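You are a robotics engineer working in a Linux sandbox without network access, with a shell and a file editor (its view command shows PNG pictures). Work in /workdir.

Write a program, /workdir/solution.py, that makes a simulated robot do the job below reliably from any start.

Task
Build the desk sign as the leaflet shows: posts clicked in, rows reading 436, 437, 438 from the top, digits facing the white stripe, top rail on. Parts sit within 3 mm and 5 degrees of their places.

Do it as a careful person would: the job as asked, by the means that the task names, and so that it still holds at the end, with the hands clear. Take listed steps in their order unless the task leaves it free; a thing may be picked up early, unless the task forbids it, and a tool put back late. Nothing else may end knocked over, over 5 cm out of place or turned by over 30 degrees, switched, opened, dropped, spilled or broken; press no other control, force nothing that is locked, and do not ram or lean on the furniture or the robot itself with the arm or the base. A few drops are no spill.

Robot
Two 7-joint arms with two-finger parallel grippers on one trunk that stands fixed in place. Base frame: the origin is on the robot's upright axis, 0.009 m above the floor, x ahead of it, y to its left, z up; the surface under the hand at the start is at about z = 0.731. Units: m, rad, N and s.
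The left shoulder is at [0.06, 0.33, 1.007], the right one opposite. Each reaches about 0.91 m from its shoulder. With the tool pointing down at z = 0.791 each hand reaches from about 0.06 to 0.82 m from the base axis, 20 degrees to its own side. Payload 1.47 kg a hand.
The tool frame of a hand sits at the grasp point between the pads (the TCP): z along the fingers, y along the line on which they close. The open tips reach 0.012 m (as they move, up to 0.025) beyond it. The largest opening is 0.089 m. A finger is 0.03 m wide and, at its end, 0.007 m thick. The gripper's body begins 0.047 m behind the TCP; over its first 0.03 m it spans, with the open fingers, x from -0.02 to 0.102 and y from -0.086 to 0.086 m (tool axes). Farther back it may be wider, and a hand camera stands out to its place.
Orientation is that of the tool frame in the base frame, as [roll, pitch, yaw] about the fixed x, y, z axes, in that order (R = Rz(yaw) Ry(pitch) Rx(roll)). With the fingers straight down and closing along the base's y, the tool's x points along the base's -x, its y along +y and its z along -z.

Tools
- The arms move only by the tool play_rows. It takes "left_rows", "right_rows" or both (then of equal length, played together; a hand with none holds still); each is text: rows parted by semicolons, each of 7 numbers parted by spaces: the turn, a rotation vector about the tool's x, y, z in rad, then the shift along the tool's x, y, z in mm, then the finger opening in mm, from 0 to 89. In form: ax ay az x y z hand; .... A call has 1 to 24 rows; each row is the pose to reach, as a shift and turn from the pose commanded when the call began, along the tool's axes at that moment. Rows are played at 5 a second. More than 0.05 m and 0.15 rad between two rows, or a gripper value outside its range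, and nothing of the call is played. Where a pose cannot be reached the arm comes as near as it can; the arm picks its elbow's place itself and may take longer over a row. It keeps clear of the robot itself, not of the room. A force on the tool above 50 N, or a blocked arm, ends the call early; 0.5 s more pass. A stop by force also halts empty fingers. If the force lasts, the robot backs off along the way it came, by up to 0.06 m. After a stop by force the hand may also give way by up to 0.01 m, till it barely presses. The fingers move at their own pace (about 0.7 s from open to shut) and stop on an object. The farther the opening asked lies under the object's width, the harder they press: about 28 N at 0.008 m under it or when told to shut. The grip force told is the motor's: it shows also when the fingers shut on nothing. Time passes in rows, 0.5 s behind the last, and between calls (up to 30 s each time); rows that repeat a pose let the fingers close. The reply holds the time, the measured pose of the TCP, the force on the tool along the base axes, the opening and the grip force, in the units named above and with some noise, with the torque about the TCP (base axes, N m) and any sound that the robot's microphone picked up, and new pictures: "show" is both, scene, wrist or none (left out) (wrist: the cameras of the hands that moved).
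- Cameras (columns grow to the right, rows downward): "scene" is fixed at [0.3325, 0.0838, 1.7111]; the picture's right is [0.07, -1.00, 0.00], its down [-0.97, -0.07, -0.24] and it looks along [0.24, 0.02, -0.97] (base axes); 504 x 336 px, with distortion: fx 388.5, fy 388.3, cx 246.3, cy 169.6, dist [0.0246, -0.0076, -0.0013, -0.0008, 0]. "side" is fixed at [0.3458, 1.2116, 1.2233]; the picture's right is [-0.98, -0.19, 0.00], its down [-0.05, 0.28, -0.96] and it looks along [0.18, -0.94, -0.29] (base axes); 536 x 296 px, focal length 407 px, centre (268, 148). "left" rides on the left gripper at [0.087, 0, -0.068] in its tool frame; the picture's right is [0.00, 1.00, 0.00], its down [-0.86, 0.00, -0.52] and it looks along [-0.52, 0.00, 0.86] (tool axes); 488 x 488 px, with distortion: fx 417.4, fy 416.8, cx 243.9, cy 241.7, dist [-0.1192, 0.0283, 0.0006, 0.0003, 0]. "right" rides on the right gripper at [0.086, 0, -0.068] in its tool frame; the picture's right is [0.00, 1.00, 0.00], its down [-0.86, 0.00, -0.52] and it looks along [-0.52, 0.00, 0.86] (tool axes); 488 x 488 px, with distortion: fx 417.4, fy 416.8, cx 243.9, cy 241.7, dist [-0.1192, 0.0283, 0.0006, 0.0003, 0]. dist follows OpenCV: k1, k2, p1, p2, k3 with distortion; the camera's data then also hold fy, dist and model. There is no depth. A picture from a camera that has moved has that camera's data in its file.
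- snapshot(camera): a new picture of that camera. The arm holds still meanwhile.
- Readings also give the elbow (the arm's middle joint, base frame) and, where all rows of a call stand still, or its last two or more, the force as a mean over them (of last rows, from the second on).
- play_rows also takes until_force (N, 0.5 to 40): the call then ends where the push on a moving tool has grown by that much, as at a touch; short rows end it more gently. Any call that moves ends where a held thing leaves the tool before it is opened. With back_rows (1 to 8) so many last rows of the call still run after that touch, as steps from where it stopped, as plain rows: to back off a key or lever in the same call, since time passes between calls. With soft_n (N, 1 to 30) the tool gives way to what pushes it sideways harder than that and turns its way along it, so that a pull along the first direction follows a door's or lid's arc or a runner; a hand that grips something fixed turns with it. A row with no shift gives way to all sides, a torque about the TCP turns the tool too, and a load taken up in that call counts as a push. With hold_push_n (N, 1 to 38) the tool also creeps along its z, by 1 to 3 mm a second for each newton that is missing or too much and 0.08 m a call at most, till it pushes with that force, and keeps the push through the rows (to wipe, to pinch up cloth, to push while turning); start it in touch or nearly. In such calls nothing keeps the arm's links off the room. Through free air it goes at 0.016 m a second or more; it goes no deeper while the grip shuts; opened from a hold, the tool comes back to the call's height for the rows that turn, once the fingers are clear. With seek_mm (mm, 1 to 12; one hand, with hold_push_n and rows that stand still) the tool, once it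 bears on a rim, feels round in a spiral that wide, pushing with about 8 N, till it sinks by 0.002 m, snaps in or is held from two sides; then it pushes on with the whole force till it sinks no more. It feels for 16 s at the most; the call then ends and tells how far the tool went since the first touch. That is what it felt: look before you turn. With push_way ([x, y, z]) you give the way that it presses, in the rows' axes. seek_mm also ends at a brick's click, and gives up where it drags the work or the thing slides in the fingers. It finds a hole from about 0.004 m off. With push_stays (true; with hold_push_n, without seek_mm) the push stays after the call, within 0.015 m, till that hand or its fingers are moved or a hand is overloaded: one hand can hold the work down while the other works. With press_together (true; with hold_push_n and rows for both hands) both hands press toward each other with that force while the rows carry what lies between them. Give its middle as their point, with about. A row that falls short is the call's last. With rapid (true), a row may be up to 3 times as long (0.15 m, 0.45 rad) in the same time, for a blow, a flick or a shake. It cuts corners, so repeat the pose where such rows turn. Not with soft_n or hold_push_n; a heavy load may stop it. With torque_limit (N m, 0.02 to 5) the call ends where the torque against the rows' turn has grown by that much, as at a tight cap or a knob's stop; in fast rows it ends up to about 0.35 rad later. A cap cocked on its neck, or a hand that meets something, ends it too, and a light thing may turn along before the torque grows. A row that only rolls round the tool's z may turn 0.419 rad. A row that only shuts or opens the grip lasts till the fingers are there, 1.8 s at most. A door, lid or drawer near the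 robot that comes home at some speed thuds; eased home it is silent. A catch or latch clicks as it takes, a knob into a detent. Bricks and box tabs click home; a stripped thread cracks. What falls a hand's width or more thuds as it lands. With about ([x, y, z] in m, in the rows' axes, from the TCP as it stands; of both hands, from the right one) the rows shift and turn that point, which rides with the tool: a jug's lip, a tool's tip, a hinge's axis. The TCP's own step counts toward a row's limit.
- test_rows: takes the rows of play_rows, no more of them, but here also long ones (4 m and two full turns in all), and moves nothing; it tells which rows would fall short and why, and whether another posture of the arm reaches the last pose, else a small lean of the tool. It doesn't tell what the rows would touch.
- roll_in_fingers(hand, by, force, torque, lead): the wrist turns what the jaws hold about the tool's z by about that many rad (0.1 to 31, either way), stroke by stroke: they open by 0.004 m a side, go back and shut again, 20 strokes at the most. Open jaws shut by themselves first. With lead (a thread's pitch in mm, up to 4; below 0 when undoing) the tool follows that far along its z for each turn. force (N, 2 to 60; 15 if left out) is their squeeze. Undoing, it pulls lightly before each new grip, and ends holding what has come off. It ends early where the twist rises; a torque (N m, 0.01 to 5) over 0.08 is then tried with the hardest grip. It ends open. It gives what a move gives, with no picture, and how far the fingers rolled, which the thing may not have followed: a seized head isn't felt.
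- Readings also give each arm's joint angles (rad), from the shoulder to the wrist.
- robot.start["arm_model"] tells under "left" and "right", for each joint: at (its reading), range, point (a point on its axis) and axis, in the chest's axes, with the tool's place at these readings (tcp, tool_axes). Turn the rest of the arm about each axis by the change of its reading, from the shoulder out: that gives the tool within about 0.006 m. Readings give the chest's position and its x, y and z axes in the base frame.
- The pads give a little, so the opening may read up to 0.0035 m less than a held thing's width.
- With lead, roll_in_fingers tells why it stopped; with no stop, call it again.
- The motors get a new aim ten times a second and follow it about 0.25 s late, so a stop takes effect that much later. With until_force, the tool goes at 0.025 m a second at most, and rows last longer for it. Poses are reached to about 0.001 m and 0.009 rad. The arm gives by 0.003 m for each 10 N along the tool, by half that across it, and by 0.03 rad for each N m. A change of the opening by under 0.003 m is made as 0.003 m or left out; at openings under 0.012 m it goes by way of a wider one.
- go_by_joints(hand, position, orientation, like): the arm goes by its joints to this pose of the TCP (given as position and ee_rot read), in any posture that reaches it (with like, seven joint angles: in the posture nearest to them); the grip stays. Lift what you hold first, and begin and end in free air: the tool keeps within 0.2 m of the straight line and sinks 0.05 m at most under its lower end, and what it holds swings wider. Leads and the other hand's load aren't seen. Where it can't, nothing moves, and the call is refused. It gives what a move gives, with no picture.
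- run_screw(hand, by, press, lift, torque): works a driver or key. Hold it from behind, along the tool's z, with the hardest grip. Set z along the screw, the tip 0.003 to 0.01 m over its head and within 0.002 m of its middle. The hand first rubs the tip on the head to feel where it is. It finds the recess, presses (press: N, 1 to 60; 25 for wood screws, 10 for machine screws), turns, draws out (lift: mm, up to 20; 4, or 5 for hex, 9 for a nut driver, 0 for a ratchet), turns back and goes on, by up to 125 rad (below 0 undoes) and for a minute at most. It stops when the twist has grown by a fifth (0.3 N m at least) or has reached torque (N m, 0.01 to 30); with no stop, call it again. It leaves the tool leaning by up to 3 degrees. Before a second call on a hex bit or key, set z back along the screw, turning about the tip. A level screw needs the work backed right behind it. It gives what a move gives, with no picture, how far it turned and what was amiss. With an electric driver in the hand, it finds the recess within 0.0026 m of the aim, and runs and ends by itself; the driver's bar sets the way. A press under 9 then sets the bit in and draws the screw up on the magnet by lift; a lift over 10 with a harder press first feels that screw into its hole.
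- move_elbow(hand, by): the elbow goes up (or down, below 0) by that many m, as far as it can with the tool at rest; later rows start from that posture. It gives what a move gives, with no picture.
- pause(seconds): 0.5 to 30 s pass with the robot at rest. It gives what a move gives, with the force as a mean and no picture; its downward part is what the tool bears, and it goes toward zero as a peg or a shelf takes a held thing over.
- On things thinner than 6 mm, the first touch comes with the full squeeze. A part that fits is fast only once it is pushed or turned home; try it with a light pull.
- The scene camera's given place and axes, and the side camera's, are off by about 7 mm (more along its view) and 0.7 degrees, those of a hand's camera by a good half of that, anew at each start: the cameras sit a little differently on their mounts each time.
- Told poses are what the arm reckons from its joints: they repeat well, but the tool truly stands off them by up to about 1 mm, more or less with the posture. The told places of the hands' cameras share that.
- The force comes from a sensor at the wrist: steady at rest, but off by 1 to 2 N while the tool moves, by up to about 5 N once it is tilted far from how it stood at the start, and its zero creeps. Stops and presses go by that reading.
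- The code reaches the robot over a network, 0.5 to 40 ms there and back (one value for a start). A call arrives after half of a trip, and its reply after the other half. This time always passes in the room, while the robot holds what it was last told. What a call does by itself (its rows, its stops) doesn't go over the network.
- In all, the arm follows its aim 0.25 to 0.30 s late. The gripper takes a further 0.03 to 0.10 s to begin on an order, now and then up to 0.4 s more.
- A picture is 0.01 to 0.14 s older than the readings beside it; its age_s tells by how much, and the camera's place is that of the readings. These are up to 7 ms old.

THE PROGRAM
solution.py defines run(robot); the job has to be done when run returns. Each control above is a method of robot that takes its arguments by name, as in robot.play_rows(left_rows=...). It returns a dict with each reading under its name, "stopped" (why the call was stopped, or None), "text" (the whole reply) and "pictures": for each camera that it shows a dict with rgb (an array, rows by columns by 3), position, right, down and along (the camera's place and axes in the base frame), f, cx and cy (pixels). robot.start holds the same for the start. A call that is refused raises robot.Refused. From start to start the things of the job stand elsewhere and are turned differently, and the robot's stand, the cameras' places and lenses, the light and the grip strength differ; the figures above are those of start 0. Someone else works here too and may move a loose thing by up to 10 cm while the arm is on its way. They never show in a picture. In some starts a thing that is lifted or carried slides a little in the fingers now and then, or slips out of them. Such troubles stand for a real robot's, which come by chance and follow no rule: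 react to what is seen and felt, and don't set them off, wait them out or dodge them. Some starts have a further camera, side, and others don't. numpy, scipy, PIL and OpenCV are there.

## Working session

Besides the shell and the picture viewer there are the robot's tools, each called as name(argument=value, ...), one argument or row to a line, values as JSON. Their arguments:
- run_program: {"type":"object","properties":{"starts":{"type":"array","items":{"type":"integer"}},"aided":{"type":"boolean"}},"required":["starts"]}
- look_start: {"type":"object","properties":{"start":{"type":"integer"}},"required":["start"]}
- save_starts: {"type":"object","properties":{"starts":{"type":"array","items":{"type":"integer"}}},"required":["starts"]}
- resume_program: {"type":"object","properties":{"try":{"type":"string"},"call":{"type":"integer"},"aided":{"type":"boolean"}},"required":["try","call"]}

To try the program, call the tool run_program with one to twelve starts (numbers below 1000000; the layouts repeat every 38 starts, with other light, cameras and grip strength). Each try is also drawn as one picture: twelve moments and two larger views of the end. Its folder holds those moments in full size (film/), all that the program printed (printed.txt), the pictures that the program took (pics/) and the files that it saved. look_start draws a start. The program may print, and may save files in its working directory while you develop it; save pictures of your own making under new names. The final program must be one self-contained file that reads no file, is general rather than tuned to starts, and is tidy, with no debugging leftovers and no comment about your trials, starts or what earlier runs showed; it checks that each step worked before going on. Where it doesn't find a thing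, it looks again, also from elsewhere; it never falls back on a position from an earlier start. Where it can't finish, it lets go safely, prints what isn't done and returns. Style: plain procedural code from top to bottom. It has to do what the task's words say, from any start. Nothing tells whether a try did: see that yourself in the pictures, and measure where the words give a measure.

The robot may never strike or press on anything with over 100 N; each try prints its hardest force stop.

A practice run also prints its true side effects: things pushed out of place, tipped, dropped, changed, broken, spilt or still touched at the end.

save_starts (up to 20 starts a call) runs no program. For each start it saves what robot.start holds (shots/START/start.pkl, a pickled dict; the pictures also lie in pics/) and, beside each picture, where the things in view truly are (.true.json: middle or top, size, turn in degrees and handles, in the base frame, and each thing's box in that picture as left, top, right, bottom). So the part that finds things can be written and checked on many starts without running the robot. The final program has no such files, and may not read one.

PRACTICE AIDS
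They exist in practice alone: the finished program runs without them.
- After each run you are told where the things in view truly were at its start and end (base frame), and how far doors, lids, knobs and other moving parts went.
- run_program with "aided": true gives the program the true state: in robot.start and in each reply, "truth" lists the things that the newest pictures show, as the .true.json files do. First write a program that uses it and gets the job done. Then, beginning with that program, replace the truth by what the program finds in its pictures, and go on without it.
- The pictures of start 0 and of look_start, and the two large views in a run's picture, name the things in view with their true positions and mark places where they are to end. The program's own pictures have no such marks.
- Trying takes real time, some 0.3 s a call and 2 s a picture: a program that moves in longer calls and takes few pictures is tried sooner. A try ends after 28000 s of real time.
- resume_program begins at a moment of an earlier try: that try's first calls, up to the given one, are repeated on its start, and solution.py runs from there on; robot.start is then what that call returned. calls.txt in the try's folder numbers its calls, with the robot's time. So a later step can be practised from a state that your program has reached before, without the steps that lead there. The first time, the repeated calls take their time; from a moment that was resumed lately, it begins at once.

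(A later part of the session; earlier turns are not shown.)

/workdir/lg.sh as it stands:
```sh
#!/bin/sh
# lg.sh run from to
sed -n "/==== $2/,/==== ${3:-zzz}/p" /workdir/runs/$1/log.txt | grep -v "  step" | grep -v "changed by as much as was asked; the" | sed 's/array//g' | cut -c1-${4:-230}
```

run_program(
  starts=[40,41,42,43,44,45,46,47,48,49,50,51],
  aided=true,
)

```text
start 40: the program ran to its end; ended at 2194 s after 717 calls; force stops 0; side effects: none; picture: runs/030_start40/film.png
truly, at the start (base frame, m): number four tile middle [0.581, 0.344, 0.776], turned -84.0 degrees; number three tile middle [0.651, 0.414, 0.776], turned -84.0 degrees; number eight tile middle [0.628, -0.079, 0.776], turned -84.0 degrees; number four tile middle [0.665, 0.291, 0.776], turned -84.0 degrees; number three tile middle [0.621, -0.018, 0.776], turned -84.0 degrees; number seven tile middle [0.705, -0.071, 0.776], turned -84.0 degrees; number four tile middle [0.712, -0.132, 0.776], turned -84.0 degrees; number three tile middle [0.588, 0.283, 0.776], turned -84.0 degrees; number six tile middle [0.658, 0.353, 0.776], turned -84.0 degrees; sign top rail middle [0.603, 0.179, 0.763], turned -170.0 degrees; grooved post middle [0.732, 0.388, 0.832], turned -84.0 degrees; grooved post middle [0.739, 0.324, 0.832], turned -84.0 degrees; grooved post middle [0.779, -0.025, 0.832], turned -84.0 degrees; grooved post middle [0.786, -0.089, 0.832], turned -84.0 degrees; number two tile middle [0.574, 0.405, 0.776], turned -84.0 degrees; number five tile middle [0.699, -0.009, 0.776], turned -84.0 degrees
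truly, at the end (base frame, m): number four tile middle [0.734, 0.201, 0.842], turned -84.0 degrees; number three tile middle [0.74, 0.147, 0.884], turned -83.0 degrees; number eight tile middle [0.746, 0.095, 0.799], turned -84.0 degrees; number four tile middle [0.734, 0.2, 0.799], turned -84.0 degrees; number three tile middle [0.74, 0.147, 0.799], turned -84.0 degrees; number seven tile middle [0.746, 0.094, 0.842], turned -83.0 degrees; number four tile middle [0.733, 0.2, 0.884], turned -84.0 degrees; number three tile middle [0.74, 0.147, 0.842], turned -83.0 degrees; number six tile middle [0.746, 0.095, 0.884], turned -83.0 degrees; sign top rail middle [0.74, 0.147, 0.915], turned 97.0 degrees; grooved post middle [0.731, 0.227, 0.839], turned -83.0 degrees; grooved post middle [0.737, 0.174, 0.839], turned -83.0 degrees; grooved post middle [0.743, 0.121, 0.839], turned -83.0 degrees; grooved post middle [0.749, 0.068, 0.839], turned -84.0 degrees; number two tile middle [0.574, 0.405, 0.776], turned -84.0 degrees
(test drop)
post 1: it slipped out of the fingers
(test drop)
post 4: it does not lift
the 4 of 437: it slipped out of the fingers
standing back: the left hand was stopped on its way
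(test drop)
the 7 of 437: it slipped out of the fingers
(test drop)
the 6 of 436: it does not lift
(test drop)
the top rail: it slipped out of the fingers
the top rail: it slipped out of the fingers
The sign is built.
t 2194.1 calls 717

start 41: the program ran to its end; ended at 1305 s after 527 calls; force stops 0; side effects: none; picture: runs/030_start41/film.png
truly, at the start (base frame, m): number four tile middle [0.572, 0.302, 0.779], turned -94.0 degrees; number three tile middle [0.649, 0.355, 0.779], turned -94.0 degrees; number eight tile middle [0.546, -0.101, 0.779], turned -94.0 degrees; number four tile middle [0.642, 0.238, 0.779], turned -94.0 degrees; number three tile middle [0.549, -0.043, 0.779], turned -94.0 degrees; number seven tile middle [0.619, -0.106, 0.779], turned -94.0 degrees; number four tile middle [0.615, -0.164, 0.779], turned -94.0 degrees; number three tile middle [0.568, 0.243, 0.779], turned -94.0 degrees; number six tile middle [0.646, 0.297, 0.779], turned -94.0 degrees; sign top rail middle [0.58, -0.162, 0.767], turned -91.0 degrees; grooved post middle [0.721, 0.317, 0.832], turned -94.0 degrees; grooved post middle [0.717, 0.257, 0.832], turned -94.0 degrees; grooved post middle [0.695, -0.075, 0.832], turned -94.0 degrees; grooved post middle [0.691, -0.136, 0.832], turned -94.0 degrees; filler cap middle [0.516, -0.305, 0.758], turned 86.0 degrees; purple cutting middle [0.492, -0.384, 0.806], turned 166.0 degrees
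truly, at the end (base frame, m): number four tile middle [0.691, 0.142, 0.842], turned -94.0 degrees; number three tile middle [0.688, 0.092, 0.882], turned -94.0 degrees; number eight tile middle [0.685, 0.042, 0.802], turned -94.0 degrees; number four tile middle [0.691, 0.142, 0.802], turned -94.0 degrees; number three tile middle [0.688, 0.092, 0.842], turned -94.0 degrees; number seven tile middle [0.684, 0.042, 0.842], turned -94.0 degrees; number four tile middle [0.691, 0.142, 0.882], turned -93.0 degrees; number three tile middle [0.688, 0.091, 0.802], turned -94.0 degrees; number six tile middle [0.684, 0.042, 0.882], turned -94.0 degrees; sign top rail middle [0.688, 0.092, 0.912], turned -94.0 degrees; grooved post middle [0.693, 0.167, 0.839], turned -93.0 degrees; grooved post middle [0.69, 0.117, 0.839], turned -94.0 degrees; grooved post middle [0.686, 0.067, 0.839], turned -94.0 degrees; grooved post middle [0.683, 0.016, 0.839], turned -94.0 degrees; purple cutting middle [0.492, -0.384, 0.806], turned 166.0 degrees; green cutting middle [0.561, -0.388, 0.806], turned 86.0 degrees
(test drop)
(test drop)
the 4 of 438: it slipped out of the fingers
(test drop)
the 3 of 438: it slipped out of the fingers
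(test drop)
the 7 of 437: it slipped out of the fingers
(test drop)
the 6 of 436: it slipped out of the fingers
The sign is built.
t 1305.0 calls 527

start 42: the program ran to its end; ended at 1311 s after 520 calls; force stops 0; side effects: none; picture: runs/030_start42/film.png
truly, at the start (base frame, m): number four tile middle [0.596, 0.27, 0.767], turned -97.0 degrees; number three tile middle [0.68, 0.322, 0.767], turned -97.0 degrees; number eight tile middle [0.547, -0.151, 0.767], turned -97.0 degrees; number four tile middle [0.666, 0.2, 0.767], turned -97.0 degrees; number three tile middle [0.554, -0.09, 0.767], turned -97.0 degrees; number seven tile middle [0.624, -0.16, 0.767], turned -97.0 degrees; number four tile middle [0.617, -0.221, 0.767], turned -97.0 degrees; number three tile middle [0.589, 0.209, 0.767], turned -97.0 degrees; number six tile middle [0.673, 0.261, 0.767], turned -97.0 degrees; sign top rail middle [0.578, 0.059, 0.754], turned -97.0 degrees; grooved post middle [0.753, 0.278, 0.823], turned -97.0 degrees; grooved post middle [0.745, 0.215, 0.823], turned -97.0 degrees; grooved post middle [0.705, -0.132, 0.823], turned -97.0 degrees; grooved post middle [0.697, -0.195, 0.823], turned -97.0 degrees; number two tile middle [0.603, 0.331, 0.767], turned -97.0 degrees; number five tile middle [0.631, -0.099, 0.767], turned -97.0 degrees
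truly, at the end (base frame, m): number four tile middle [0.713, 0.096, 0.833], turned -97.0 degrees; number three tile middle [0.706, 0.043, 0.875], turned -97.0 degrees; number eight tile middle [0.7, -0.009, 0.791], turned -97.0 degrees; number four tile middle [0.712, 0.096, 0.791], turned -96.0 degrees; number three tile middle [0.706, 0.044, 0.791], turned -96.0 degrees; number seven tile middle [0.7, -0.009, 0.833], turned -97.0 degrees; number four tile middle [0.713, 0.096, 0.875], turned -97.0 degrees; number three tile middle [0.707, 0.044, 0.833], turned -97.0 degrees; number six tile middle [0.7, -0.009, 0.875], turned -97.0 degrees; sign top rail middle [0.706, 0.043, 0.906], turned -97.0 degrees; grooved post middle [0.716, 0.123, 0.83], turned -96.0 degrees; grooved post middle [0.709, 0.07, 0.83], turned -96.0 degrees; grooved post middle [0.703, 0.017, 0.83], turned -97.0 degrees; grooved post middle [0.697, -0.035, 0.83], turned -97.0 degrees; purple cutting middle [0.49, -0.422, 0.789], turned 163.0 degrees; green cutting middle [0.554, -0.429, 0.789], turned 83.0 degrees
(test drop)
post 1: it slipped out of the fingers
standing back: the left hand was stopped on its way
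(test drop)
the 4 of 437: it slipped out of the fingers
(test drop)
the top rail: it slipped out of the fingers
The sign is built.
t 1310.7 calls 520

start 43: the program ran to its end; ended at 1653 s after 610 calls; force stops 0; side effects: none; picture: runs/030_start43/film.png
truly, at the start (base frame, m): number four tile middle [0.602, 0.247, 0.772], turned -92.0 degrees; number three tile middle [0.676, 0.301, 0.772], turned -92.0 degrees; number eight tile middle [0.588, -0.145, 0.772], turned -92.0 degrees; number four tile middle [0.672, 0.187, 0.772], turned -92.0 degrees; number three tile middle [0.59, -0.088, 0.772], turned -92.0 degrees; number seven tile middle [0.659, -0.147, 0.772], turned -92.0 degrees; number four tile middle [0.657, -0.204, 0.772], turned -92.0 degrees; number three tile middle [0.6, 0.19, 0.772], turned -92.0 degrees; number six tile middle [0.674, 0.244, 0.772], turned -92.0 degrees; sign top rail middle [0.601, 0.051, 0.761], turned -92.0 degrees; grooved post middle [0.746, 0.266, 0.824], turned -92.0 degrees; grooved post middle [0.744, 0.207, 0.824], turned -92.0 degrees; grooved post middle [0.732, -0.116, 0.824], turned -92.0 degrees; grooved post middle [0.73, -0.174, 0.824], turned -92.0 degrees; number two tile middle [0.604, 0.304, 0.772], turned -92.0 degrees; sign parts board middle [0.662, 0.049, 0.755], turned -92.0 degrees
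truly, at the end (base frame, m): number four tile middle [0.722, 0.095, 0.833], turned -92.0 degrees; number three tile middle [0.721, 0.046, 0.872], turned -92.0 degrees; number eight tile middle [0.719, -0.003, 0.794], turned -92.0 degrees; number four tile middle [0.722, 0.095, 0.794], turned -92.0 degrees; number three tile middle [0.721, 0.046, 0.794], turned -92.0 degrees; number seven tile middle [0.719, -0.002, 0.833], turned -92.0 degrees; number four tile middle [0.723, 0.095, 0.872], turned -92.0 degrees; number three tile middle [0.721, 0.046, 0.833], turned -92.0 degrees; number six tile middle [0.718, -0.003, 0.872], turned -92.0 degrees; sign top rail middle [0.721, 0.046, 0.901], turned -92.0 degrees; grooved post middle [0.723, 0.12, 0.831], turned -92.0 degrees; grooved post middle [0.722, 0.071, 0.831], turned -92.0 degrees; grooved post middle [0.72, 0.022, 0.831], turned -92.0 degrees; grooved post middle [0.718, -0.027, 0.831], turned -92.0 degrees; purple cutting middle [0.548, -0.435, 0.796], turned 168.0 degrees; green cutting middle [0.612, -0.437, 0.796], turned 88.0 degrees
(test drop)
post 3: it slipped out of the fingers
post 3: it has not gone home
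post 4: it has not gone home
(test drop)
the 8 of 438: it slipped out of the fingers
(test drop)
the 4 of 437: it slipped out of the fingers
the 4 of 437: its digit can't be read
the 4 of 437: it sits otherwise in the fingers than was planned
(test drop)
the 7 of 437: it slipped out of the fingers
The sign is built.
t 1653.1 calls 610

start 44: the program ran to its end; ended at 1178 s after 497 calls; force stops 0; side effects: none; picture: runs/030_start44/film.png
truly, at the start (base frame, m): number four tile middle [0.467, 0.254, 0.777], turned -83.0 degrees; number three tile middle [0.535, 0.322, 0.777], turned -83.0 degrees; number eight tile middle [0.515, -0.154, 0.777], turned -83.0 degrees; number four tile middle [0.549, 0.204, 0.777], turned -83.0 degrees; number three tile middle [0.508, -0.095, 0.777], turned -83.0 degrees; number seven tile middle [0.59, -0.146, 0.777], turned -83.0 degrees; number four tile middle [0.597, -0.205, 0.777], turned -83.0 degrees; number three tile middle [0.474, 0.195, 0.777], turned -83.0 degrees; number six tile middle [0.542, 0.263, 0.777], turned -83.0 degrees; sign top rail middle [0.475, 0.061, 0.765], turned 64.0 degrees; grooved post middle [0.614, 0.297, 0.831], turned -83.0 degrees; grooved post middle [0.621, 0.236, 0.831], turned -83.0 degrees; grooved post middle [0.66, -0.101, 0.831], turned -83.0 degrees; grooved post middle [0.667, -0.163, 0.831], turned -83.0 degrees; number two tile middle [0.46, 0.314, 0.777], turned -83.0 degrees; number five tile middle [0.583, -0.086, 0.777], turned -83.0 degrees
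truly, at the end (base frame, m): number four tile middle [0.616, 0.117, 0.841], turned -83.0 degrees; number three tile middle [0.622, 0.065, 0.882], turned -83.0 degrees; number eight tile middle [0.628, 0.015, 0.8], turned -84.0 degrees; number four tile middle [0.616, 0.117, 0.8], turned -83.0 degrees; number three tile middle [0.623, 0.066, 0.841], turned -83.0 degrees; number seven tile middle [0.628, 0.014, 0.841], turned -83.0 degrees; number four tile middle [0.616, 0.116, 0.882], turned -84.0 degrees; number three tile middle [0.622, 0.066, 0.8], turned -83.0 degrees; number six tile middle [0.628, 0.014, 0.883], turned -83.0 degrees; sign top rail middle [0.622, 0.065, 0.912], turned 97.0 degrees; grooved post middle [0.613, 0.142, 0.839], turned -84.0 degrees; grooved post middle [0.619, 0.091, 0.839], turned -84.0 degrees; grooved post middle [0.625, 0.04, 0.839], turned -83.0 degrees; grooved post middle [0.631, -0.011, 0.839], turned -84.0 degrees; purple cutting middle [0.522, -0.437, 0.799], turned 177.0 degrees; number two tile middle [0.461, 0.314, 0.777], turned -83.0 degrees
(test drop)
the 3 of 436: it slipped out of the fingers
(test drop)
The sign is built.
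t 1178.4 calls 497

start 45: the program ran to its end; ended at 2298 s after 775 calls; force stops 0; side effects: none; picture: runs/030_start45/film.png
truly, at the start (base frame, m): number four tile middle [0.563, 0.264, 0.778], turned -94.0 degrees; number three tile middle [0.636, 0.314, 0.778], turned -94.0 degrees; number eight tile middle [0.537, -0.112, 0.778], turned -94.0 degrees; number four tile middle [0.628, 0.205, 0.778], turned -94.0 degrees; number three tile middle [0.541, -0.057, 0.778], turned -94.0 degrees; number seven tile middle [0.606, -0.117, 0.778], turned -94.0 degrees; number four tile middle [0.602, -0.171, 0.778], turned -94.0 degrees; number three tile middle [0.56, 0.21, 0.778], turned -94.0 degrees; number six tile middle [0.632, 0.26, 0.778], turned -94.0 degrees; sign top rail middle [0.528, 0.057, 0.767], turned 167.0 degrees; grooved post middle [0.702, 0.278, 0.828], turned -94.0 degrees; grooved post middle [0.698, 0.222, 0.828], turned -94.0 degrees; grooved post middle [0.677, -0.088, 0.828], turned -94.0 degrees; grooved post middle [0.673, -0.145, 0.828], turned -94.0 degrees; number five tile middle [0.61, -0.062, 0.778], turned -94.0 degrees; filler cap middle [0.501, -0.329, 0.758], turned 86.0 degrees
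truly, at the end (base frame, m): number four tile middle [0.674, 0.115, 0.837], turned -94.0 degrees; number three tile middle [0.671, 0.068, 0.874], turned -94.0 degrees; number eight tile middle [0.668, 0.021, 0.799], turned -94.0 degrees; number four tile middle [0.674, 0.115, 0.799], turned -94.0 degrees; number three tile middle [0.67, 0.068, 0.837], turned -94.0 degrees; number seven tile middle [0.667, 0.021, 0.837], turned -94.0 degrees; number four tile middle [0.675, 0.115, 0.874], turned -94.0 degrees; number three tile middle [0.67, 0.068, 0.799], turned -94.0 degrees; number six tile middle [0.668, 0.021, 0.874], turned -94.0 degrees; sign top rail middle [0.671, 0.067, 0.902], turned 86.0 degrees; grooved post middle [0.676, 0.138, 0.834], turned -94.0 degrees; grooved post middle [0.672, 0.091, 0.834], turned -95.0 degrees; grooved post middle [0.669, 0.044, 0.834], turned -94.0 degrees; grooved post middle [0.666, -0.003, 0.834], turned -94.0 degrees; purple cutting middle [0.486, -0.408, 0.802], turned 166.0 degrees; green cutting middle [0.549, -0.412, 0.802], turned 86.0 degrees
(test drop)
the 3 of 438: it slipped out of the fingers
the 8 of 438: it slipped out of the fingers
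the 4 of 437: it slipped out of the fingers
(test drop)
the 4 of 437: it slipped out of the fingers
the 3 of 437: it slipped out of the fingers
standing back: the left hand was stopped on its way
(test drop)
the 4 of 436: it slipped out of the fingers
(test drop)
the top rail: it slipped out of the fingers
the top rail: it slipped out of the fingers
The sign is built.
t 2298.3 calls 775

start 46: the program ran to its end; ended at 1383 s after 546 calls; force stops 0; side effects: none; picture: runs/030_start46/film.png
truly, at the start (base frame, m): number four tile middle [0.593, 0.204, 0.778], turned -96.0 degrees; number three tile middle [0.671, 0.252, 0.778], turned -96.0 degrees; number eight tile middle [0.55, -0.187, 0.778], turned -96.0 degrees; number four tile middle [0.658, 0.139, 0.778], turned -96.0 degrees; number three tile middle [0.556, -0.13, 0.778], turned -96.0 degrees; number seven tile middle [0.621, -0.195, 0.778], turned -96.0 degrees; number four tile middle [0.615, -0.251, 0.778], turned -96.0 degrees; number three tile middle [0.587, 0.147, 0.778], turned -96.0 degrees; number six tile middle [0.665, 0.196, 0.778], turned -96.0 degrees; sign top rail middle [0.759, -0.022, 0.757], turned 86.0 degrees; grooved post middle [0.739, 0.212, 0.83], turned -96.0 degrees; grooved post middle [0.732, 0.154, 0.83], turned -96.0 degrees; grooved post middle [0.696, -0.168, 0.83], turned -96.0 degrees; grooved post middle [0.69, -0.227, 0.83], turned -96.0 degrees; number five tile middle [0.628, -0.138, 0.778], turned -96.0 degrees; filler cap middle [0.509, -0.394, 0.757], turned 84.0 degrees
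truly, at the end (base frame, m): number four tile middle [0.702, 0.043, 0.839], turned -96.0 degrees; number three tile middle [0.697, -0.005, 0.878], turned -96.0 degrees; number eight tile middle [0.691, -0.054, 0.8], turned -96.0 degrees; number four tile middle [0.702, 0.043, 0.8], turned -96.0 degrees; number three tile middle [0.697, -0.006, 0.839], turned -96.0 degrees; number seven tile middle [0.692, -0.055, 0.839], turned -96.0 degrees; number four tile middle [0.702, 0.043, 0.878], turned -96.0 degrees; number three tile middle [0.697, -0.005, 0.8], turned -96.0 degrees; number six tile middle [0.691, -0.054, 0.878], turned -96.0 degrees; sign top rail middle [0.697, -0.005, 0.907], turned 84.0 degrees; grooved post middle [0.705, 0.068, 0.837], turned -96.0 degrees; grooved post middle [0.699, 0.019, 0.837], turned -96.0 degrees; grooved post middle [0.694, -0.03, 0.837], turned -97.0 degrees; grooved post middle [0.689, -0.079, 0.837], turned -96.0 degrees; purple cutting middle [0.483, -0.472, 0.805], turned 164.0 degrees; green cutting middle [0.551, -0.48, 0.805], turned 84.0 degrees
post 2: it has not gone home
(test drop)
the 4 of 437: it slipped out of the fingers
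(test drop)
the 4 of 436: it slipped out of the fingers
(test drop)
the 6 of 436: it slipped out of the fingers
(test drop)
the top rail: it slipped out of the fingers
The sign is built.
t 1382.7 calls 546

start 47: the program ran to its end; ended at 1685 s after 619 calls; force stops 0; side effects: none; picture: runs/030_start47/film.png
truly, at the start (base frame, m): number four tile middle [0.554, 0.36, 0.773], turned -86.0 degrees; number three tile middle [0.624, 0.424, 0.773], turned -86.0 degrees; number eight tile middle [0.581, -0.045, 0.773], turned -86.0 degrees; number four tile middle [0.632, 0.306, 0.773], turned -86.0 degrees; number three tile middle [0.577, 0.014, 0.773], turned -86.0 degrees; number seven tile middle [0.655, -0.04, 0.773], turned -86.0 degrees; number four tile middle [0.659, -0.099, 0.773], turned -86.0 degrees; number three tile middle [0.558, 0.301, 0.773], turned -86.0 degrees; number six tile middle [0.628, 0.365, 0.773], turned -86.0 degrees; sign top rail middle [0.569, 0.125, 0.761], turned 154.0 degrees; grooved post middle [0.7, 0.395, 0.827], turned -86.0 degrees; grooved post middle [0.704, 0.335, 0.827], turned -86.0 degrees; grooved post middle [0.727, 0.0, 0.827], turned -86.0 degrees; grooved post middle [0.731, -0.061, 0.827], turned -86.0 degrees; propagator deck middle [0.58, -0.571, 0.756], turned -86.0 degrees; purple cutting middle [0.574, -0.331, 0.795], turned 174.0 degrees
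truly, at the end (base frame, m): number four tile middle [0.694, 0.217, 0.837], turned -86.0 degrees; number three tile middle [0.697, 0.166, 0.877], turned -86.0 degrees; number eight tile middle [0.701, 0.115, 0.796], turned -86.0 degrees; number four tile middle [0.694, 0.217, 0.796], turned -86.0 degrees; number three tile middle [0.697, 0.166, 0.837], turned -86.0 degrees; number seven tile middle [0.7, 0.116, 0.837], turned -86.0 degrees; number four tile middle [0.693, 0.217, 0.877], turned -86.0 degrees; number three tile middle [0.697, 0.167, 0.796], turned -86.0 degrees; number six tile middle [0.7, 0.116, 0.877], turned -86.0 degrees; sign top rail middle [0.697, 0.166, 0.907], turned 94.0 degrees; grooved post middle [0.692, 0.242, 0.834], turned -86.0 degrees; grooved post middle [0.695, 0.191, 0.834], turned -86.0 degrees; grooved post middle [0.699, 0.141, 0.834], turned -86.0 degrees; grooved post middle [0.702, 0.09, 0.834], turned -86.0 degrees; number two tile middle [0.55, 0.419, 0.773], turned -86.0 degrees; purple cutting middle [0.574, -0.331, 0.795], turned 174.0 degrees
(test drop)
post 4: it has not gone home
(test drop)
the 4 of 438: it slipped out of the fingers
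the 4 of 438: its digit can't be read
the 3 of 438: it slipped out of the fingers
(test drop)
the 7 of 437: it slipped out of the fingers
(test drop)
the top rail: it slipped out of the fingers
The sign is built.
t 1685.1 calls 619

start 48: the program ran to its end; ended at 1033 s after 468 calls; force stops 0; side effects: none; picture: runs/030_start48/film.png
truly, at the start (base frame, m): number four tile middle [0.494, 0.191, 0.766], turned -86.0 degrees; number three tile middle [0.558, 0.25, 0.766], turned -86.0 degrees; number eight tile middle [0.521, -0.185, 0.766], turned -86.0 degrees; number four tile middle [0.566, 0.141, 0.766], turned -86.0 degrees; number three tile middle [0.517, -0.131, 0.766], turned -86.0 degrees; number seven tile middle [0.59, -0.18, 0.766], turned -86.0 degrees; number four tile middle [0.594, -0.235, 0.766], turned -86.0 degrees; number three tile middle [0.498, 0.136, 0.766], turned -86.0 degrees; number six tile middle [0.562, 0.196, 0.766], turned -86.0 degrees; sign top rail middle [0.488, 0.038, 0.755], turned 28.0 degrees; grooved post middle [0.629, 0.224, 0.816], turned -86.0 degrees; grooved post middle [0.633, 0.168, 0.816], turned -86.0 degrees; grooved post middle [0.656, -0.142, 0.816], turned -86.0 degrees; grooved post middle [0.66, -0.199, 0.816], turned -86.0 degrees; number five tile middle [0.586, -0.126, 0.766], turned -86.0 degrees; gauge cap middle [0.591, -0.4, 0.764], turned 94.0 degrees
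truly, at the end (base frame, m): number four tile middle [0.624, 0.058, 0.825], turned -86.0 degrees; number three tile middle [0.628, 0.011, 0.862], turned -86.0 degrees; number eight tile middle [0.632, -0.036, 0.787], turned -86.0 degrees; number four tile middle [0.625, 0.058, 0.787], turned -86.0 degrees; number three tile middle [0.628, 0.012, 0.787], turned -86.0 degrees; number seven tile middle [0.631, -0.035, 0.825], turned -86.0 degrees; number four tile middle [0.625, 0.059, 0.862], turned -86.0 degrees; number three tile middle [0.627, 0.012, 0.825], turned -86.0 degrees; number six tile middle [0.631, -0.035, 0.862], turned -86.0 degrees; sign top rail middle [0.628, 0.011, 0.89], turned 94.0 degrees; grooved post middle [0.623, 0.082, 0.822], turned -86.0 degrees; grooved post middle [0.626, 0.035, 0.822], turned -86.0 degrees; grooved post middle [0.629, -0.012, 0.822], turned -86.0 degrees; grooved post middle [0.633, -0.059, 0.822], turned -86.0 degrees; purple cutting middle [0.508, -0.486, 0.792], turned 174.0 degrees; filler cap middle [0.516, -0.405, 0.746], turned 94.0 degrees
(test drop)
the 6 of 436: it slipped out of the fingers
The sign is built.
t 1033.4 calls 468

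start 49: the program ran to its end; ended at 1086 s after 466 calls; force stops 0; side effects: none; picture: runs/030_start49/film.png
truly, at the start (base frame, m): number four tile middle [0.569, 0.3, 0.772], turned -84.0 degrees; number three tile middle [0.631, 0.363, 0.772], turned -84.0 degrees; number eight tile middle [0.611, -0.077, 0.772], turned -84.0 degrees; number four tile middle [0.644, 0.254, 0.772], turned -84.0 degrees; number three tile middle [0.605, -0.022, 0.772], turned -84.0 degrees; number seven tile middle [0.68, -0.069, 0.772], turned -84.0 degrees; number four tile middle [0.687, -0.124, 0.772], turned -84.0 degrees; number three tile middle [0.575, 0.246, 0.772], turned -84.0 degrees; number six tile middle [0.637, 0.308, 0.772], turned -84.0 degrees; sign top rail middle [0.514, 0.318, 0.751], turned -80.0 degrees; grooved post middle [0.704, 0.34, 0.822], turned -84.0 degrees; grooved post middle [0.71, 0.283, 0.822], turned -84.0 degrees; grooved post middle [0.745, -0.028, 0.822], turned -84.0 degrees; grooved post middle [0.752, -0.085, 0.822], turned -84.0 degrees; number two tile middle [0.562, 0.355, 0.772], turned -84.0 degrees; number five tile middle [0.674, -0.014, 0.772], turned -84.0 degrees
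truly, at the end (base frame, m): number four tile middle [0.705, 0.173, 0.831], turned -84.0 degrees; number three tile middle [0.71, 0.125, 0.869], turned -83.0 degrees; number eight tile middle [0.716, 0.078, 0.793], turned -83.0 degrees; number four tile middle [0.705, 0.172, 0.793], turned -84.0 degrees; number three tile middle [0.71, 0.125, 0.831], turned -84.0 degrees; number seven tile middle [0.716, 0.078, 0.831], turned -84.0 degrees; number four tile middle [0.705, 0.173, 0.869], turned -84.0 degrees; number three tile middle [0.711, 0.125, 0.793], turned -84.0 degrees; number six tile middle [0.716, 0.079, 0.869], turned -84.0 degrees; sign top rail middle [0.711, 0.125, 0.897], turned -83.0 degrees; grooved post middle [0.702, 0.196, 0.829], turned -84.0 degrees; grooved post middle [0.708, 0.149, 0.829], turned -84.0 degrees; grooved post middle [0.713, 0.102, 0.829], turned -84.0 degrees; grooved post middle [0.719, 0.055, 0.829], turned -84.0 degrees; number two tile middle [0.562, 0.355, 0.772], turned -84.0 degrees; purple cutting middle [0.611, -0.377, 0.798], turned 176.0 degrees
(test drop)
the 4 of 438: it slipped out of the fingers
(test drop)
The sign is built.
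t 1085.5 calls 466

start 50: the program ran to its end; ended at 1064 s after 467 calls; force stops 0; side effects: none; picture: runs/030_start50/film.png
truly, at the start (base frame, m): number four tile middle [0.487, 0.254, 0.768], turned -84.0 degrees; number three tile middle [0.557, 0.322, 0.768], turned -84.0 degrees; number eight tile middle [0.532, -0.164, 0.768], turned -84.0 degrees; number four tile middle [0.57, 0.201, 0.768], turned -84.0 degrees; number three tile middle [0.526, -0.103, 0.768], turned -84.0 degrees; number seven tile middle [0.608, -0.156, 0.768], turned -84.0 degrees; number four tile middle [0.615, -0.216, 0.768], turned -84.0 degrees; number three tile middle [0.494, 0.193, 0.768], turned -84.0 degrees; number six tile middle [0.563, 0.262, 0.768], turned -84.0 degrees; sign top rail middle [0.467, 0.033, 0.753], turned 104.0 degrees; grooved post middle [0.637, 0.296, 0.824], turned -84.0 degrees; grooved post middle [0.643, 0.234, 0.824], turned -84.0 degrees; grooved post middle [0.681, -0.111, 0.824], turned -84.0 degrees; grooved post middle [0.687, -0.174, 0.824], turned -84.0 degrees; number five tile middle [0.602, -0.095, 0.768], turned -84.0 degrees; number two tile middle [0.481, 0.314, 0.768], turned -84.0 degrees
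truly, at the end (base frame, m): number four tile middle [0.638, 0.111, 0.834], turned -83.0 degrees; number three tile middle [0.643, 0.06, 0.876], turned -84.0 degrees; number eight tile middle [0.649, 0.007, 0.792], turned -83.0 degrees; number four tile middle [0.638, 0.111, 0.792], turned -84.0 degrees; number three tile middle [0.643, 0.059, 0.792], turned -84.0 degrees; number seven tile middle [0.649, 0.007, 0.834], turned -84.0 degrees; number four tile middle [0.638, 0.111, 0.876], turned -84.0 degrees; number three tile middle [0.644, 0.059, 0.834], turned -84.0 degrees; number six tile middle [0.649, 0.007, 0.876], turned -84.0 degrees; sign top rail middle [0.643, 0.059, 0.906], turned 96.0 degrees; grooved post middle [0.635, 0.138, 0.831], turned -84.0 degrees; grooved post middle [0.641, 0.085, 0.831], turned -85.0 degrees; grooved post middle [0.646, 0.033, 0.831], turned -84.0 degrees; grooved post middle [0.652, -0.019, 0.831], turned -84.0 degrees; purple cutting middle [0.538, -0.443, 0.79], turned 176.0 degrees; number two tile middle [0.481, 0.314, 0.768], turned -84.0 degrees
post 3: it has not gone home
(test drop)
the top rail: it slipped out of the fingers
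The sign is built.
t 1064.3 calls 467

start 51: the program ran to its end; ended at 1365 s after 537 calls; force stops 0; side effects: none; picture: runs/030_start51/film.png
truly, at the start (base frame, m): number four tile middle [0.556, 0.384, 0.768], turned -83.0 degrees; number three tile middle [0.62, 0.449, 0.768], turned -83.0 degrees; number eight tile middle [0.602, -0.003, 0.768], turned -83.0 degrees; number four tile middle [0.633, 0.337, 0.768], turned -83.0 degrees; number three tile middle [0.595, 0.053, 0.768], turned -83.0 degrees; number seven tile middle [0.673, 0.006, 0.768], turned -83.0 degrees; number four tile middle [0.68, -0.051, 0.768], turned -83.0 degrees; number three tile middle [0.562, 0.328, 0.768], turned -83.0 degrees; number six tile middle [0.626, 0.393, 0.768], turned -83.0 degrees; sign top rail middle [0.523, 0.219, 0.754], turned 146.0 degrees; grooved post middle [0.694, 0.426, 0.819], turned -83.0 degrees; grooved post middle [0.701, 0.367, 0.819], turned -83.0 degrees; grooved post middle [0.739, 0.048, 0.819], turned -83.0 degrees; grooved post middle [0.746, -0.01, 0.819], turned -83.0 degrees; number two tile middle [0.549, 0.441, 0.768], turned -83.0 degrees; filler cap middle [0.609, -0.216, 0.747], turned 97.0 degrees
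truly, at the end (base frame, m): number four tile middle [0.697, 0.254, 0.828], turned -83.0 degrees; number three tile middle [0.703, 0.206, 0.867], turned -83.0 degrees; number eight tile middle [0.709, 0.157, 0.789], turned -83.0 degrees; number four tile middle [0.698, 0.254, 0.789], turned -83.0 degrees; number three tile middle [0.703, 0.206, 0.789], turned -83.0 degrees; number seven tile middle [0.709, 0.157, 0.828], turned -83.0 degrees; number four tile middle [0.698, 0.254, 0.867], turned -83.0 degrees; number three tile middle [0.703, 0.206, 0.828], turned -83.0 degrees; number six tile middle [0.709, 0.157, 0.867], turned -83.0 degrees; sign top rail middle [0.703, 0.206, 0.896], turned 97.0 degrees; grooved post middle [0.694, 0.278, 0.826], turned -83.0 degrees; grooved post middle [0.7, 0.23, 0.826], turned -83.0 degrees; grooved post middle [0.706, 0.181, 0.826], turned -81.0 degrees; grooved post middle [0.712, 0.133, 0.826], turned -83.0 degrees; number two tile middle [0.549, 0.441, 0.768], turned -83.0 degrees; purple cutting middle [0.601, -0.298, 0.795], turned 177.0 degrees
(test drop)
(test drop)
the 3 of 436: it slipped out of the fingers
The sign is built.
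t 1365.1 calls 537
```

```bash
cd /workdir && grep -H "reply" runs/030*/log.txt | grep -v "heard: snap'\]" | grep -v "changed by as much" | grep -v "held thing left" | cut -c6-250 | head -40
```

```text
030_start40/log.txt:1002.7 c332    reply ['heard: thud'] [-1.9  1.  -2.3] [-1.3  1.5 -0.4]
030_start41/log.txt: 715.5 c293    reply ['heard: thud'] [-0.5 -0.1  0. ] [ 0.  -0.6 -0.5]
030_start42/log.txt: 653.0 c258    reply ['heard: thud'] [-0.7  0.1 -0.5] [ 0.1 -0.1  0.3]
030_start42/log.txt: 698.5 c280    reply ['heard: thud'] [-0.4  0.5 -0.1] [-0.1 -0.3  0.2]
030_start43/log.txt: 612.0 c243    reply ['heard: thud'] [-0.7  0.1 -0.5] [ 0.2  0.  -0.4]
030_start43/log.txt: 660.5 c265    reply ['heard: thud'] [-1.   0.1 -0.9] [ 0.2  0.1 -0.4]
030_start45/log.txt: 480.2 c216    reply ['heard: thud'] [ 0.1 -0.1 -0.1] [ 0.  -0.2  0.2]
030_start45/log.txt: 914.4 c346    reply ['heard: thud'] [ 0.1 -0.1 -0.3] [ 0.1 -0.7  0.2]
030_start46/log.txt: 569.7 c245    reply ['heard: thud'] [ 0.4  0.  -0.2] [-0.1 -0.6 -0.8]
030_start46/log.txt: 610.8 c266    reply ['heard: thud'] [ 0.5 -0.1 -0.5] [ 0.  -0.6 -1.1]
030_start47/log.txt: 801.9 c304    reply ['heard: thud'] [ 0.9 -0.5  0.5] [ 0.2  0.1 -0.2]
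030_start49/log.txt: 636.1 c255    reply ['heard: thud'] [-1.5 -0.7  0.4] [ 0.2  0.  -0.2]
```

```bash
cd /workdir && python - <<'EOF'
import glob,re
for f in sorted(glob.glob('runs/030*/log.txt')):
    L=open(f).read().split('\n'); cur=None
    for i,l in enumerate(L):
        if '====' in l: cur=l.split('====')[1]
        if '>press' in l: a=i
        if '<press clicked False' in l and 'post' in cur:
            print(f,cur)
            for x in L[a+2:i+1]:
                if 'changed by' not in x: print('   ',re.sub(' +',' ',x)[:130])
EOF
```

```text
runs/030_start43/log.txt  post 3
     396.9 c148 <slide_to False left [ 0. 0.4 -5.9 3.6 -0.7 -2. ] F [-0.6 0.2 0.1] cpu 0.0
     397.6 c149 step left [ -5.9 -20.8 152.6] [-0.4 0.1 2.3]
     398.4 c150 step left [ -5. -21.3 151.2] [-1. 0.3 4. ]
     399.1 c151 step left [ -5.9 -21.8 151.3] [-0.5 0.1 6.4]
     401.0 c152 reply ['stopped in row 1 (left hand): the held thing left the tool; the commanded pose is now the measured one'] [-0.4
     401.0 c152 step left [ -4.9 -21.5 153.3] [-0.4 0.4 1.1]
     403.1 c154 step left [ -4.9 -21.1 155.9] [-0.3 -0.1 -1.2]
     404.4 c155 <press clicked False gaps [0.003, 0] tilts [17, 0] cpu 0.7
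runs/030_start43/log.txt  post 4
     507.5 c199 <slide_to False left [-0.9 -0.7 -5.8 -4.9 2.2 4.1] F [0.3 0. 0.8] cpu 0.0
     508.3 c200 step right [ -5.1 -78.3 152.1] [ 0.2 -0.1 3.1]
     509.7 c201 step right [ -4.9 -78.2 151.2] [ 0.3 -0.1 4.7]
     511.7 c202 step right [ -3.4 -77.7 150.7] [0.3 0.1 7.9]
     513.3 c203 reply ['stopped in row 1 (right hand): the held thing left the tool; the commanded pose is now the measured one'] [-0.
     513.3 c203 step right [ -3.8 -78. 152.5] [ 0.4 -0.1 2.3]
     516.1 c205 step right [ -3.4 -77. 157. ] [ 0.3 -0.1 -0.4]
     517.3 c206 <press clicked False gaps [0.088, 0.003] tilts [29, 17] cpu 0.7
runs/030_start46/log.txt  post 2
     238.9 c74 <slide_to False left [-0.4 1. -5.5 2.2 -1.4 -3.4] F [-0.4 0.3 1.2] cpu 0.0
     239.7 c75 step left [ -4. 29.3 151.7] [0.1 0. 2.7]
     241.1 c76 step left [ -4.2 29.3 150.7] [-0.6 0.1 5.5]
     242.6 c77 reply ['stopped in row 1 (left hand): the held thing left the tool; the commanded pose is now the measured one'] [-0.1 
     242.6 c77 step left [ -4.3 29. 152.6] [-0.1 0.2 1.8]
     244.9 c79 step left [ -3.8 29.2 156.1] [ 0.2 0.2 -0.7]
     246.0 c80 <press clicked False gaps [0.003, 0.088] tilts [17, 32] cpu 0.6
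runs/030_start47/log.txt  post 4
     416.4 c179 <slide_to False left [-0.5 -0.5 -4.6 -4.8 1.2 -0.9] F [ 0.7 -0.5 3.2] cpu 0.0
     417.7 c180 step left [ -2.9 -76. 156.3] [ 0.5 -0.6 4.4]
     419.2 c181 step left [ -2.8 -76.1 156.7] [ 0.9 -1.2 7.3]
     420.0 c182 step left [ -2.3 -75.2 155.6] [ 0.8 -0.7 10.7]
     421.6 c183 reply ['stopped in row 1 (left hand): the held thing left the tool; the commanded pose is now the measured one'] [ 0.8
     421.6 c183 step left [ -2.5 -75.7 157. ] [ 0.8 -0.4 3.5]
     423.6 c185 step left [ -1.8 -75.9 161.2] [ 0.9 -0.7 1.1]
     424.9 c186 <press clicked False gaps [0.003, np.float64(0.023228149133173566)] tilts [9, 0] cpu 0.9
runs/030_start50/log.txt  post 3
     326.4 c133 <slide_to False left [-0. -0.4 -4.3 5. 5.5 4.4] F [-0.3 0. 1.5] cpu 0.0
     327.1 c134 step left [ 0.4 -25.3 160.3] [-0.3 0.4 5.8]
     327.9 c135 step left [ -0.1 -24.4 159.9] [-0.4 -0.1 7.6]
     329.2 c136 step left [ 0.1 -25.8 160.5] [-0.5 0.2 11.1]
     330.5 c137 step left [ 0.7 -24.8 159.9] [-0.9 0.7 13.7]
     331.8 c138 reply ['stopped in row 1 (left hand): the held thing left the tool; the commanded pose is now the measured one'] [-0.2
     331.8 c138 step left [ -0.2 -25. 161.1] [-0.2 -0.2 1.8]
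     333.9 c140 step left [ -0.6 -24.7 165. ] [0. 0. 0.3]
     335.0 c141 <press clicked False gaps [0.003, np.float64(0.0257923176741416)] tilts [5, 0] cpu 0.9
```

```bash
cd /workdir && ./lg.sh 030_start40 "the 4 of 437" "the 3 of 437" 200 | head -14;  ./lg.sh 030_start42 "post 1" "post 3" 200 | head -14; ./lg.sh 030_start45 "the 3 of 437" "the 7 of 437" 200 | head -14; ./lg.sh 030_start43 "the 4 of 437" "the 3 of 437" 250; tail -3 runs/030_start4[0-3]/printed.txt
```

```text
1055.6 c357  >install ==== the 4 of 437
1055.6 c357    <rank_grasps [(3.5, 'left', ([ 0.,  9., 26.]), [0.0, -0.5, -0.87], [0.0, 0.87, -0.5])] cpu 0.4
1072.7 c363    >close_in left look 96 [-135.2  214.    -1.9   -0.    -1.1   -0.3] est-true [ 0.7  0.6 -1.4] tilt 0
1077.8 c365     <slide_to True left [ 0.1 -0.8  0.1  1.5  2.9 -0.8] F [-2.2  0.9 -2.4] cpu 0.0
1078.7 c366    <close_in width 6.4 of 6.4 cpu 0.0
1082.5 c368    reply ['heard: thud', 'stopped in row 3 (left hand): the held thing left the tool; the commanded pose is now the measured one'] [-2.   0.8 -2.5] [-0.1  0.3  0.1]
1082.5 c368    !bring it slipped out of the fingers
1083.3 c369   reply ['stopped in row 1 (left hand): the held thing left the tool; the commanded pose is now the measured one'] [-1.8  0.8 -2.7] [0.  0.2 0.1]
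1083.3 c369   >find tile
1106.0 c377    >search d035 far
1106.0 c377    <search [(33, 0.78, ([-135.,  213.,   -2.,   -6.,   -0.,  179.])), (31, 0.8, ([-136.,  213.,   -2.,   -1.,   -0.,  179.])), (31, 0.8, ([-136.,  213.,   -2.,   -1.,   -0.,  179.]))] cpu 
1157.3 c387    >search d036 near
1157.3 c387    <search [(33, 0.84, ([-136.,  214.,   -2.,   -1.,   -0.,  179.])), (33, 0.84, ([-136.,  214.,   -2.,   -1.,   -0.,  179.])), (33, 0.84, ([-136.,  214.,   -2.,   -1.,   -0.,  179.]))] cp
1157.3 c387   <find [-135.8  213.5   -1.9    0.2   -0.4   -1.2] known True est-true [ 0.8  0.5 -1.5] tilt 0 cpu 38.6
 235.8 c81  >install ==== post 1
 235.8 c81    <rank_grasps [(1.5, 'left', ([ -4.,   0., 131.]), [0.26, 0.0, -0.97], [0.97, 0.0, 0.26])] cpu 0.4
 250.3 c85    >close_in left look 83 [ 19.4 237.5  -7.8   0.   -0.2  -0. ] est-true [-0.7 -0.   0.2] tilt 0
 254.9 c87     <slide_to True left [ 0.5  0.2 -0.2  5.   0.5 -1.9] F [-0.7 -0.1 -0.1] cpu 0.0
 255.9 c88    <close_in width 14.8 of 14.8 cpu 0.0
 259.2 c90    DROP post [ 19.  236.1  17.   -0.3  -0.2  -0.1]
 260.1 c91    !bring it slipped out of the fingers
 262.1 c92   reply ['stopped in row 6 (left hand): the held thing left the tool; the commanded pose is now the measured one'] [-0.8 -0.1 -0.1] [-0.3 -0.4 -0.4]
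 262.1 c92   >find post
 276.9 c99    >search d007 far
 276.9 c99    <search [(88, 0.9, ([ 19., 237.,  -8.,   0.,  -0.,  -0.])), (88, 0.9, ([ 19., 237.,  -8.,   0.,  -0.,  -0.])), (88, 0.9, ([ 19., 237.,  -8.,   0.,  -0.,  -0.]))] cpu 13.6
 318.7 c107    >search d008 near
 318.7 c107    <search [(88, 0.85, ([  19.,  238.,   -7.,    0.,   -0., -180.])), (88, 0.85, ([  19.,  238.,   -7.,    0.,   -0., -180.])), (87, 0.85, ([ 19., 238.,  -7.,  -0.,  -0.,   0.]))] cpu 12.9
 318.7 c107   <find [  19.3  237.6   -7.4    0.2   -0.1 -179.8] known False est-true [ 0.1 -0.   0.6] tilt 0 cpu 37.1
1341.9 c469  >install ==== the 3 of 437
1341.9 c469    <rank_grasps [(2.1, 'left', ([ 0.,  0., 27.]), [0.0, -0.0, -1.0], [0.0, 1.0, -0.0])] cpu 0.4
1368.7 c476    >close_in left look 72 [-120.7 -134.2   -1.9    0.1   -1.    -0.4] est-true [-0.4 -0.8  0.5] tilt 0
1373.3 c478     <slide_to True left [ 0.3 -0.2 -0.3 -1.1  3.7  5.9] F [ 1.1  0.6 -0.8] cpu 0.0
1374.2 c479    <close_in width 5.6 of 5.7 cpu 0.0
1376.1 c480    !bring it slipped out of the fingers
1376.9 c481   reply ['stopped in row 1 (left hand): the held thing left the tool; the commanded pose is now the measured one'] [ 1.3  0.7 -1. ] [ 0.  -0.4  0.3]
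1376.9 c481   >find tile
1402.8 c491    >search d043 far
1402.8 c491    <search [(39, 0.89, ([-121., -136.,    2.,    0.,   19.,  178.])), (38, 0.88, ([-121., -136.,    2.,    1.,   18.,  178.])), (38, 0.88, ([-121., -136.,    2.,    1.,   18.,  178.]))] cp
1440.5 c498    >search d044 near
1440.5 c498    <search [(38, 0.88, ([-120., -136.,    2.,   -0.,   19.,  178.])), (37, 0.87, ([-121., -136.,    2.,   -0.,   19.,  178.])), (25, 0.75, ([-119., -136.,    2.,   -9.,   19.,  179.]))] cp
1440.5 c498   <find [-120.5 -135.8    1.7  -12.1   -0.3   -0.9] known True est-true [ 0.3 -0.2  0.1] tilt 12 cpu 40.2
1440.5 c498    <rank_grasps [(2.3, 'left', ([ 0.,  0., 27.]), [0.0, -0.0, -1.0], [0.0, -1.0, 0.0])] cpu 0.3
 748.7 c297  >install ==== the 4 of 437
 748.7 c297    <rank_grasps [(4.7, 'left', ([ 0.,  9., 25.]), [0.0, -0.5, -0.87], [0.0, 0.87, -0.5])] cpu 0.5
 767.5 c303    >close_in left look 90 [-126.2  195.9   -1.8   -0.2    0.6   -0.1] est-true [ 0.4 -0.1 -0.4] tilt 0
 772.1 c305     <slide_to True left [ 0.3  0.8  0.8  3.  -2.9  1.5] F [-1.2  0.  -0.6] cpu 0.0
 773.1 c306    <close_in width 6.0 of 5.9 cpu 0.0
 780.4 c310    DROP tile [-41.1  96.1 147.8  -0.3   0.1  -0.2]
 781.4 c311    !bring it slipped out of the fingers
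 790.9 c313   >find tile
 810.0 c320    >search d025 far
 810.0 c320    <search [(34, 0.8, ([-103.,  184.,  -13.,  -79.,  -58.,  -63.])), (34, 0.8, ([-103.,  184.,  -13.,  -79.,  -58.,  -63.])), (34, 0.8, ([-103.,  184.,  -13.,  -79.,  -58.,  -63.]))] cpu 15.8
 867.7 c331    >search d026 near
 867.7 c331    <search [(44, 0.86, ([-103.,  184.,  -14.,  -78.,  -57.,  -63.])), (44, 0.86, ([-103.,  184.,  -14.,   72.,  -62.,   56.])), (44, 0.86, ([-103.,  184.,  -14.,  -78.,  -57.,  -63.]))] cpu 13.3
 867.7 c331   <find [-103.   184.4  -13.6   71.7  -62.    56.2] known False est-true [ 1.1  0.6 -1.2] tilt 91 cpu 45.6
 867.7 c331    <rank_grasps [(24.0, 'left', ([23., -0.,  0.]), [-1.0, 0.0, 0.0], [-0.0, -1.0, 0.0])] cpu 1.0
 867.7 c331    <odd_grips 2516 cpu 2.9
 867.7 c331    <rank_grasps [(21.4, 'left', ([22., -0.,  0.]), [-1.0, 0.07, 0.0], [-0.07, -1.0, 0.0])] cpu 4.6
 902.0 c333    >close_in left look 86 [-103.8  184.3  -13.8   71.   -62.3   56.5] est-true [ 0.3  0.5 -1.4] tilt 91
 906.8 c335     <slide_to True left [-0.1 -0.8 -0.4  0.  -1.2  0.6] F [-1.   0.4 -0.5] cpu 0.0
 907.7 c336    <close_in width 39.1 of 39.3 cpu 0.0
 909.5 c337    >read_in_hand 
 931.6 c344     <measure d027 foot [ 0.6  0.1 -0.1] moved [ -1.1   0.2   0.4  -0.2 179.7  -0.3] at [-110.9 -131.1  168.2   80.   -91.9  -77.1] fits [(16, 0.64), (23, 0.74)] est-true [ 0.7 -1.2 -2.3] tilt 73 cpu 2.5
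 931.6 c344     !read_in_hand its digit can't be read
 931.6 c344    !bring its digit can't be read
 950.2 c348    >read_in_hand 
 965.9 c353     <measure d028 foot [0.5 0.2 0.1] moved [  1.7  -0.   -2.   11.8   0.7 179.5] at [-108.3  -47.3  173.7   91.4   48.9   66.6] fits [(24, 0.74), (31, 0.97)] est-true [ 0.5  0.3 -0.9] tilt 96 cpu 2.6
 965.9 c353    >hand_over 
 965.9 c353     <rank_grasps [(9.8, 'right', ([-11.,   0.,  31.]), [0.5, 0.0, -0.87], [-0.87, 0.0, -0.5])] cpu 2.1
1004.3 c362     <measure d029 foot [0.5 0.2 0.1] moved [ 0.3 -0.4  0.1  0.3  0.6  0.2] at [-110.8   30.3  170.7    6.6  -21.6   72. ] fits [(24, 0.86), (25, 0.88)] est-true [ 0.8 -0.1  0.1] tilt 21 cpu 2.4
1004.3 c362     >close_in right look 87 [-110.8   30.3  170.7    6.6  -21.6   72. ] est-true [ 0.8 -0.1  0.1] tilt 21
1011.4 c364      <slide_to True left [ 0.5 -0.  -0.1  2.3 -5.2  2.2] F [ 0.4  0.1 -0.7] cpu 0.0
1013.3 c365     <close_in width 43.2 of 43.2 cpu 0.0
1061.0 c378    <measure d030 foot [ 0.2 -0.6  0. ] moved [ 0.5  0.2 -1.5 -0.4 -3.7 -0.5] at [ -1.2  50.6 175.3   0.1  -3.8   0.5] fits [(29, 0.91), (30, 0.94)] est-true [-0.1 -0.6  0.7] tilt 0 cpu 2.7
1061.0 c378    !bring it sits otherwise in the fingers than was planned
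1078.1 c381    >hand_over 
1078.1 c381     <rank_grasps [(18.2, 'left', ([ 0., -0., -8.]), [0.0, 0.0, 1.0], [0.0, 1.0, -0.0])] cpu 2.0
1099.7 c386     <measure d031 foot [ 0.2 -0.6  0. ] moved [-0.2  0.2  0.7  0.2  2.2  0.2] at [-107.6   29.1  169.2   65.2  -11.7   -9.8] fits [(33, 0.95), (33, 0.96)] est-true [ 0.8 -0.1  0.5] tilt 66 cpu 2.4
1099.7 c386     >close_in left look 68 [-107.6   29.1  169.2   65.2  -11.7   -9.8] est-true [ 0.8 -0.1  0.5] tilt 66
1107.0 c388      <slide_to True left [-0.4 -0.2  1.1  1.5 -0.2 -1.2] F [-1.7 -0.3 -0.5] cpu 0.0
1108.0 c389     <close_in width 6.0 of 5.9 cpu 0.0
1126.3 c394    >hand_over 
1126.3 c394     <rank_grasps [(9.3, 'right', ([-15.,   0.,  28.]), [0.71, 0.0, -0.71], [0.71, 0.0, 0.71])] cpu 1.8
1145.3 c399     <measure d032 foot [ 1.3 -0.5 -0.3] moved [ 0.  -0.3  0.3  0.   0.8 -0. ] at [-112.1   29.4  170.1   58.6   54.1    5.3] fits [(17, 0.86), (18, 0.89)] est-true [0.5 0.1 0.5] tilt 79 cpu 2.2
1145.3 c399     >close_in right look 89 [-112.1   29.4  170.1   58.6   54.1    5.3] est-true [0.5 0.1 0.5] tilt 79
1152.2 c401      <slide_to True left [ 0.   0.1 -0.1 -1.9 -3.6  2.6] F [ 0.1 -0.2 -0.5] cpu 0.0
1153.7 c402     <close_in width 43.2 of 43.2 cpu 0.0
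1182.2 c412    <measure d033 foot [ 0.3 -0.8  0. ] moved [ 0.5 -0.  -0.5  0.   0.9 -0.5] at [  1.9  49.  175.1  -0.2  -0.9   0.2] fits [(20, 0.94), (20, 0.95)] est-true [ 0.9 -0.5  0.5] tilt 1 cpu 2.3
1186.5 c415    <measure d034 foot [ 0.3 -0.7 -0. ] moved [ 0.1  0.2  0.1  0.  -0.2  0. ] at [ -0.   48.8 150.3   0.2   0.1  -0.4] fits [(21, 0.97), (21, 0.97)] est-true [ 1.  -0.5  0.7] tilt 1 cpu 2.4
1192.6 c416    <slide_to True left [-0.4  0.2  0.2  0.   0.   0. ] F [ 0.2  0.2 -0.7] cpu 0.0
1196.7 c420   <seen_in_place d035 True [ 0.  49.1 58.9  0.  -0.   0. ] False est-true [ 1.2 -0.4 -0.7] tilt 0 cpu 0.8
1196.7 c420  <install est-true [ 1.2 -0.4 -0.7] tilt 0 cpu 108.4
1196.7 c420  >install ==== the 3 of 437tail: option used in invalid context -- 3
```

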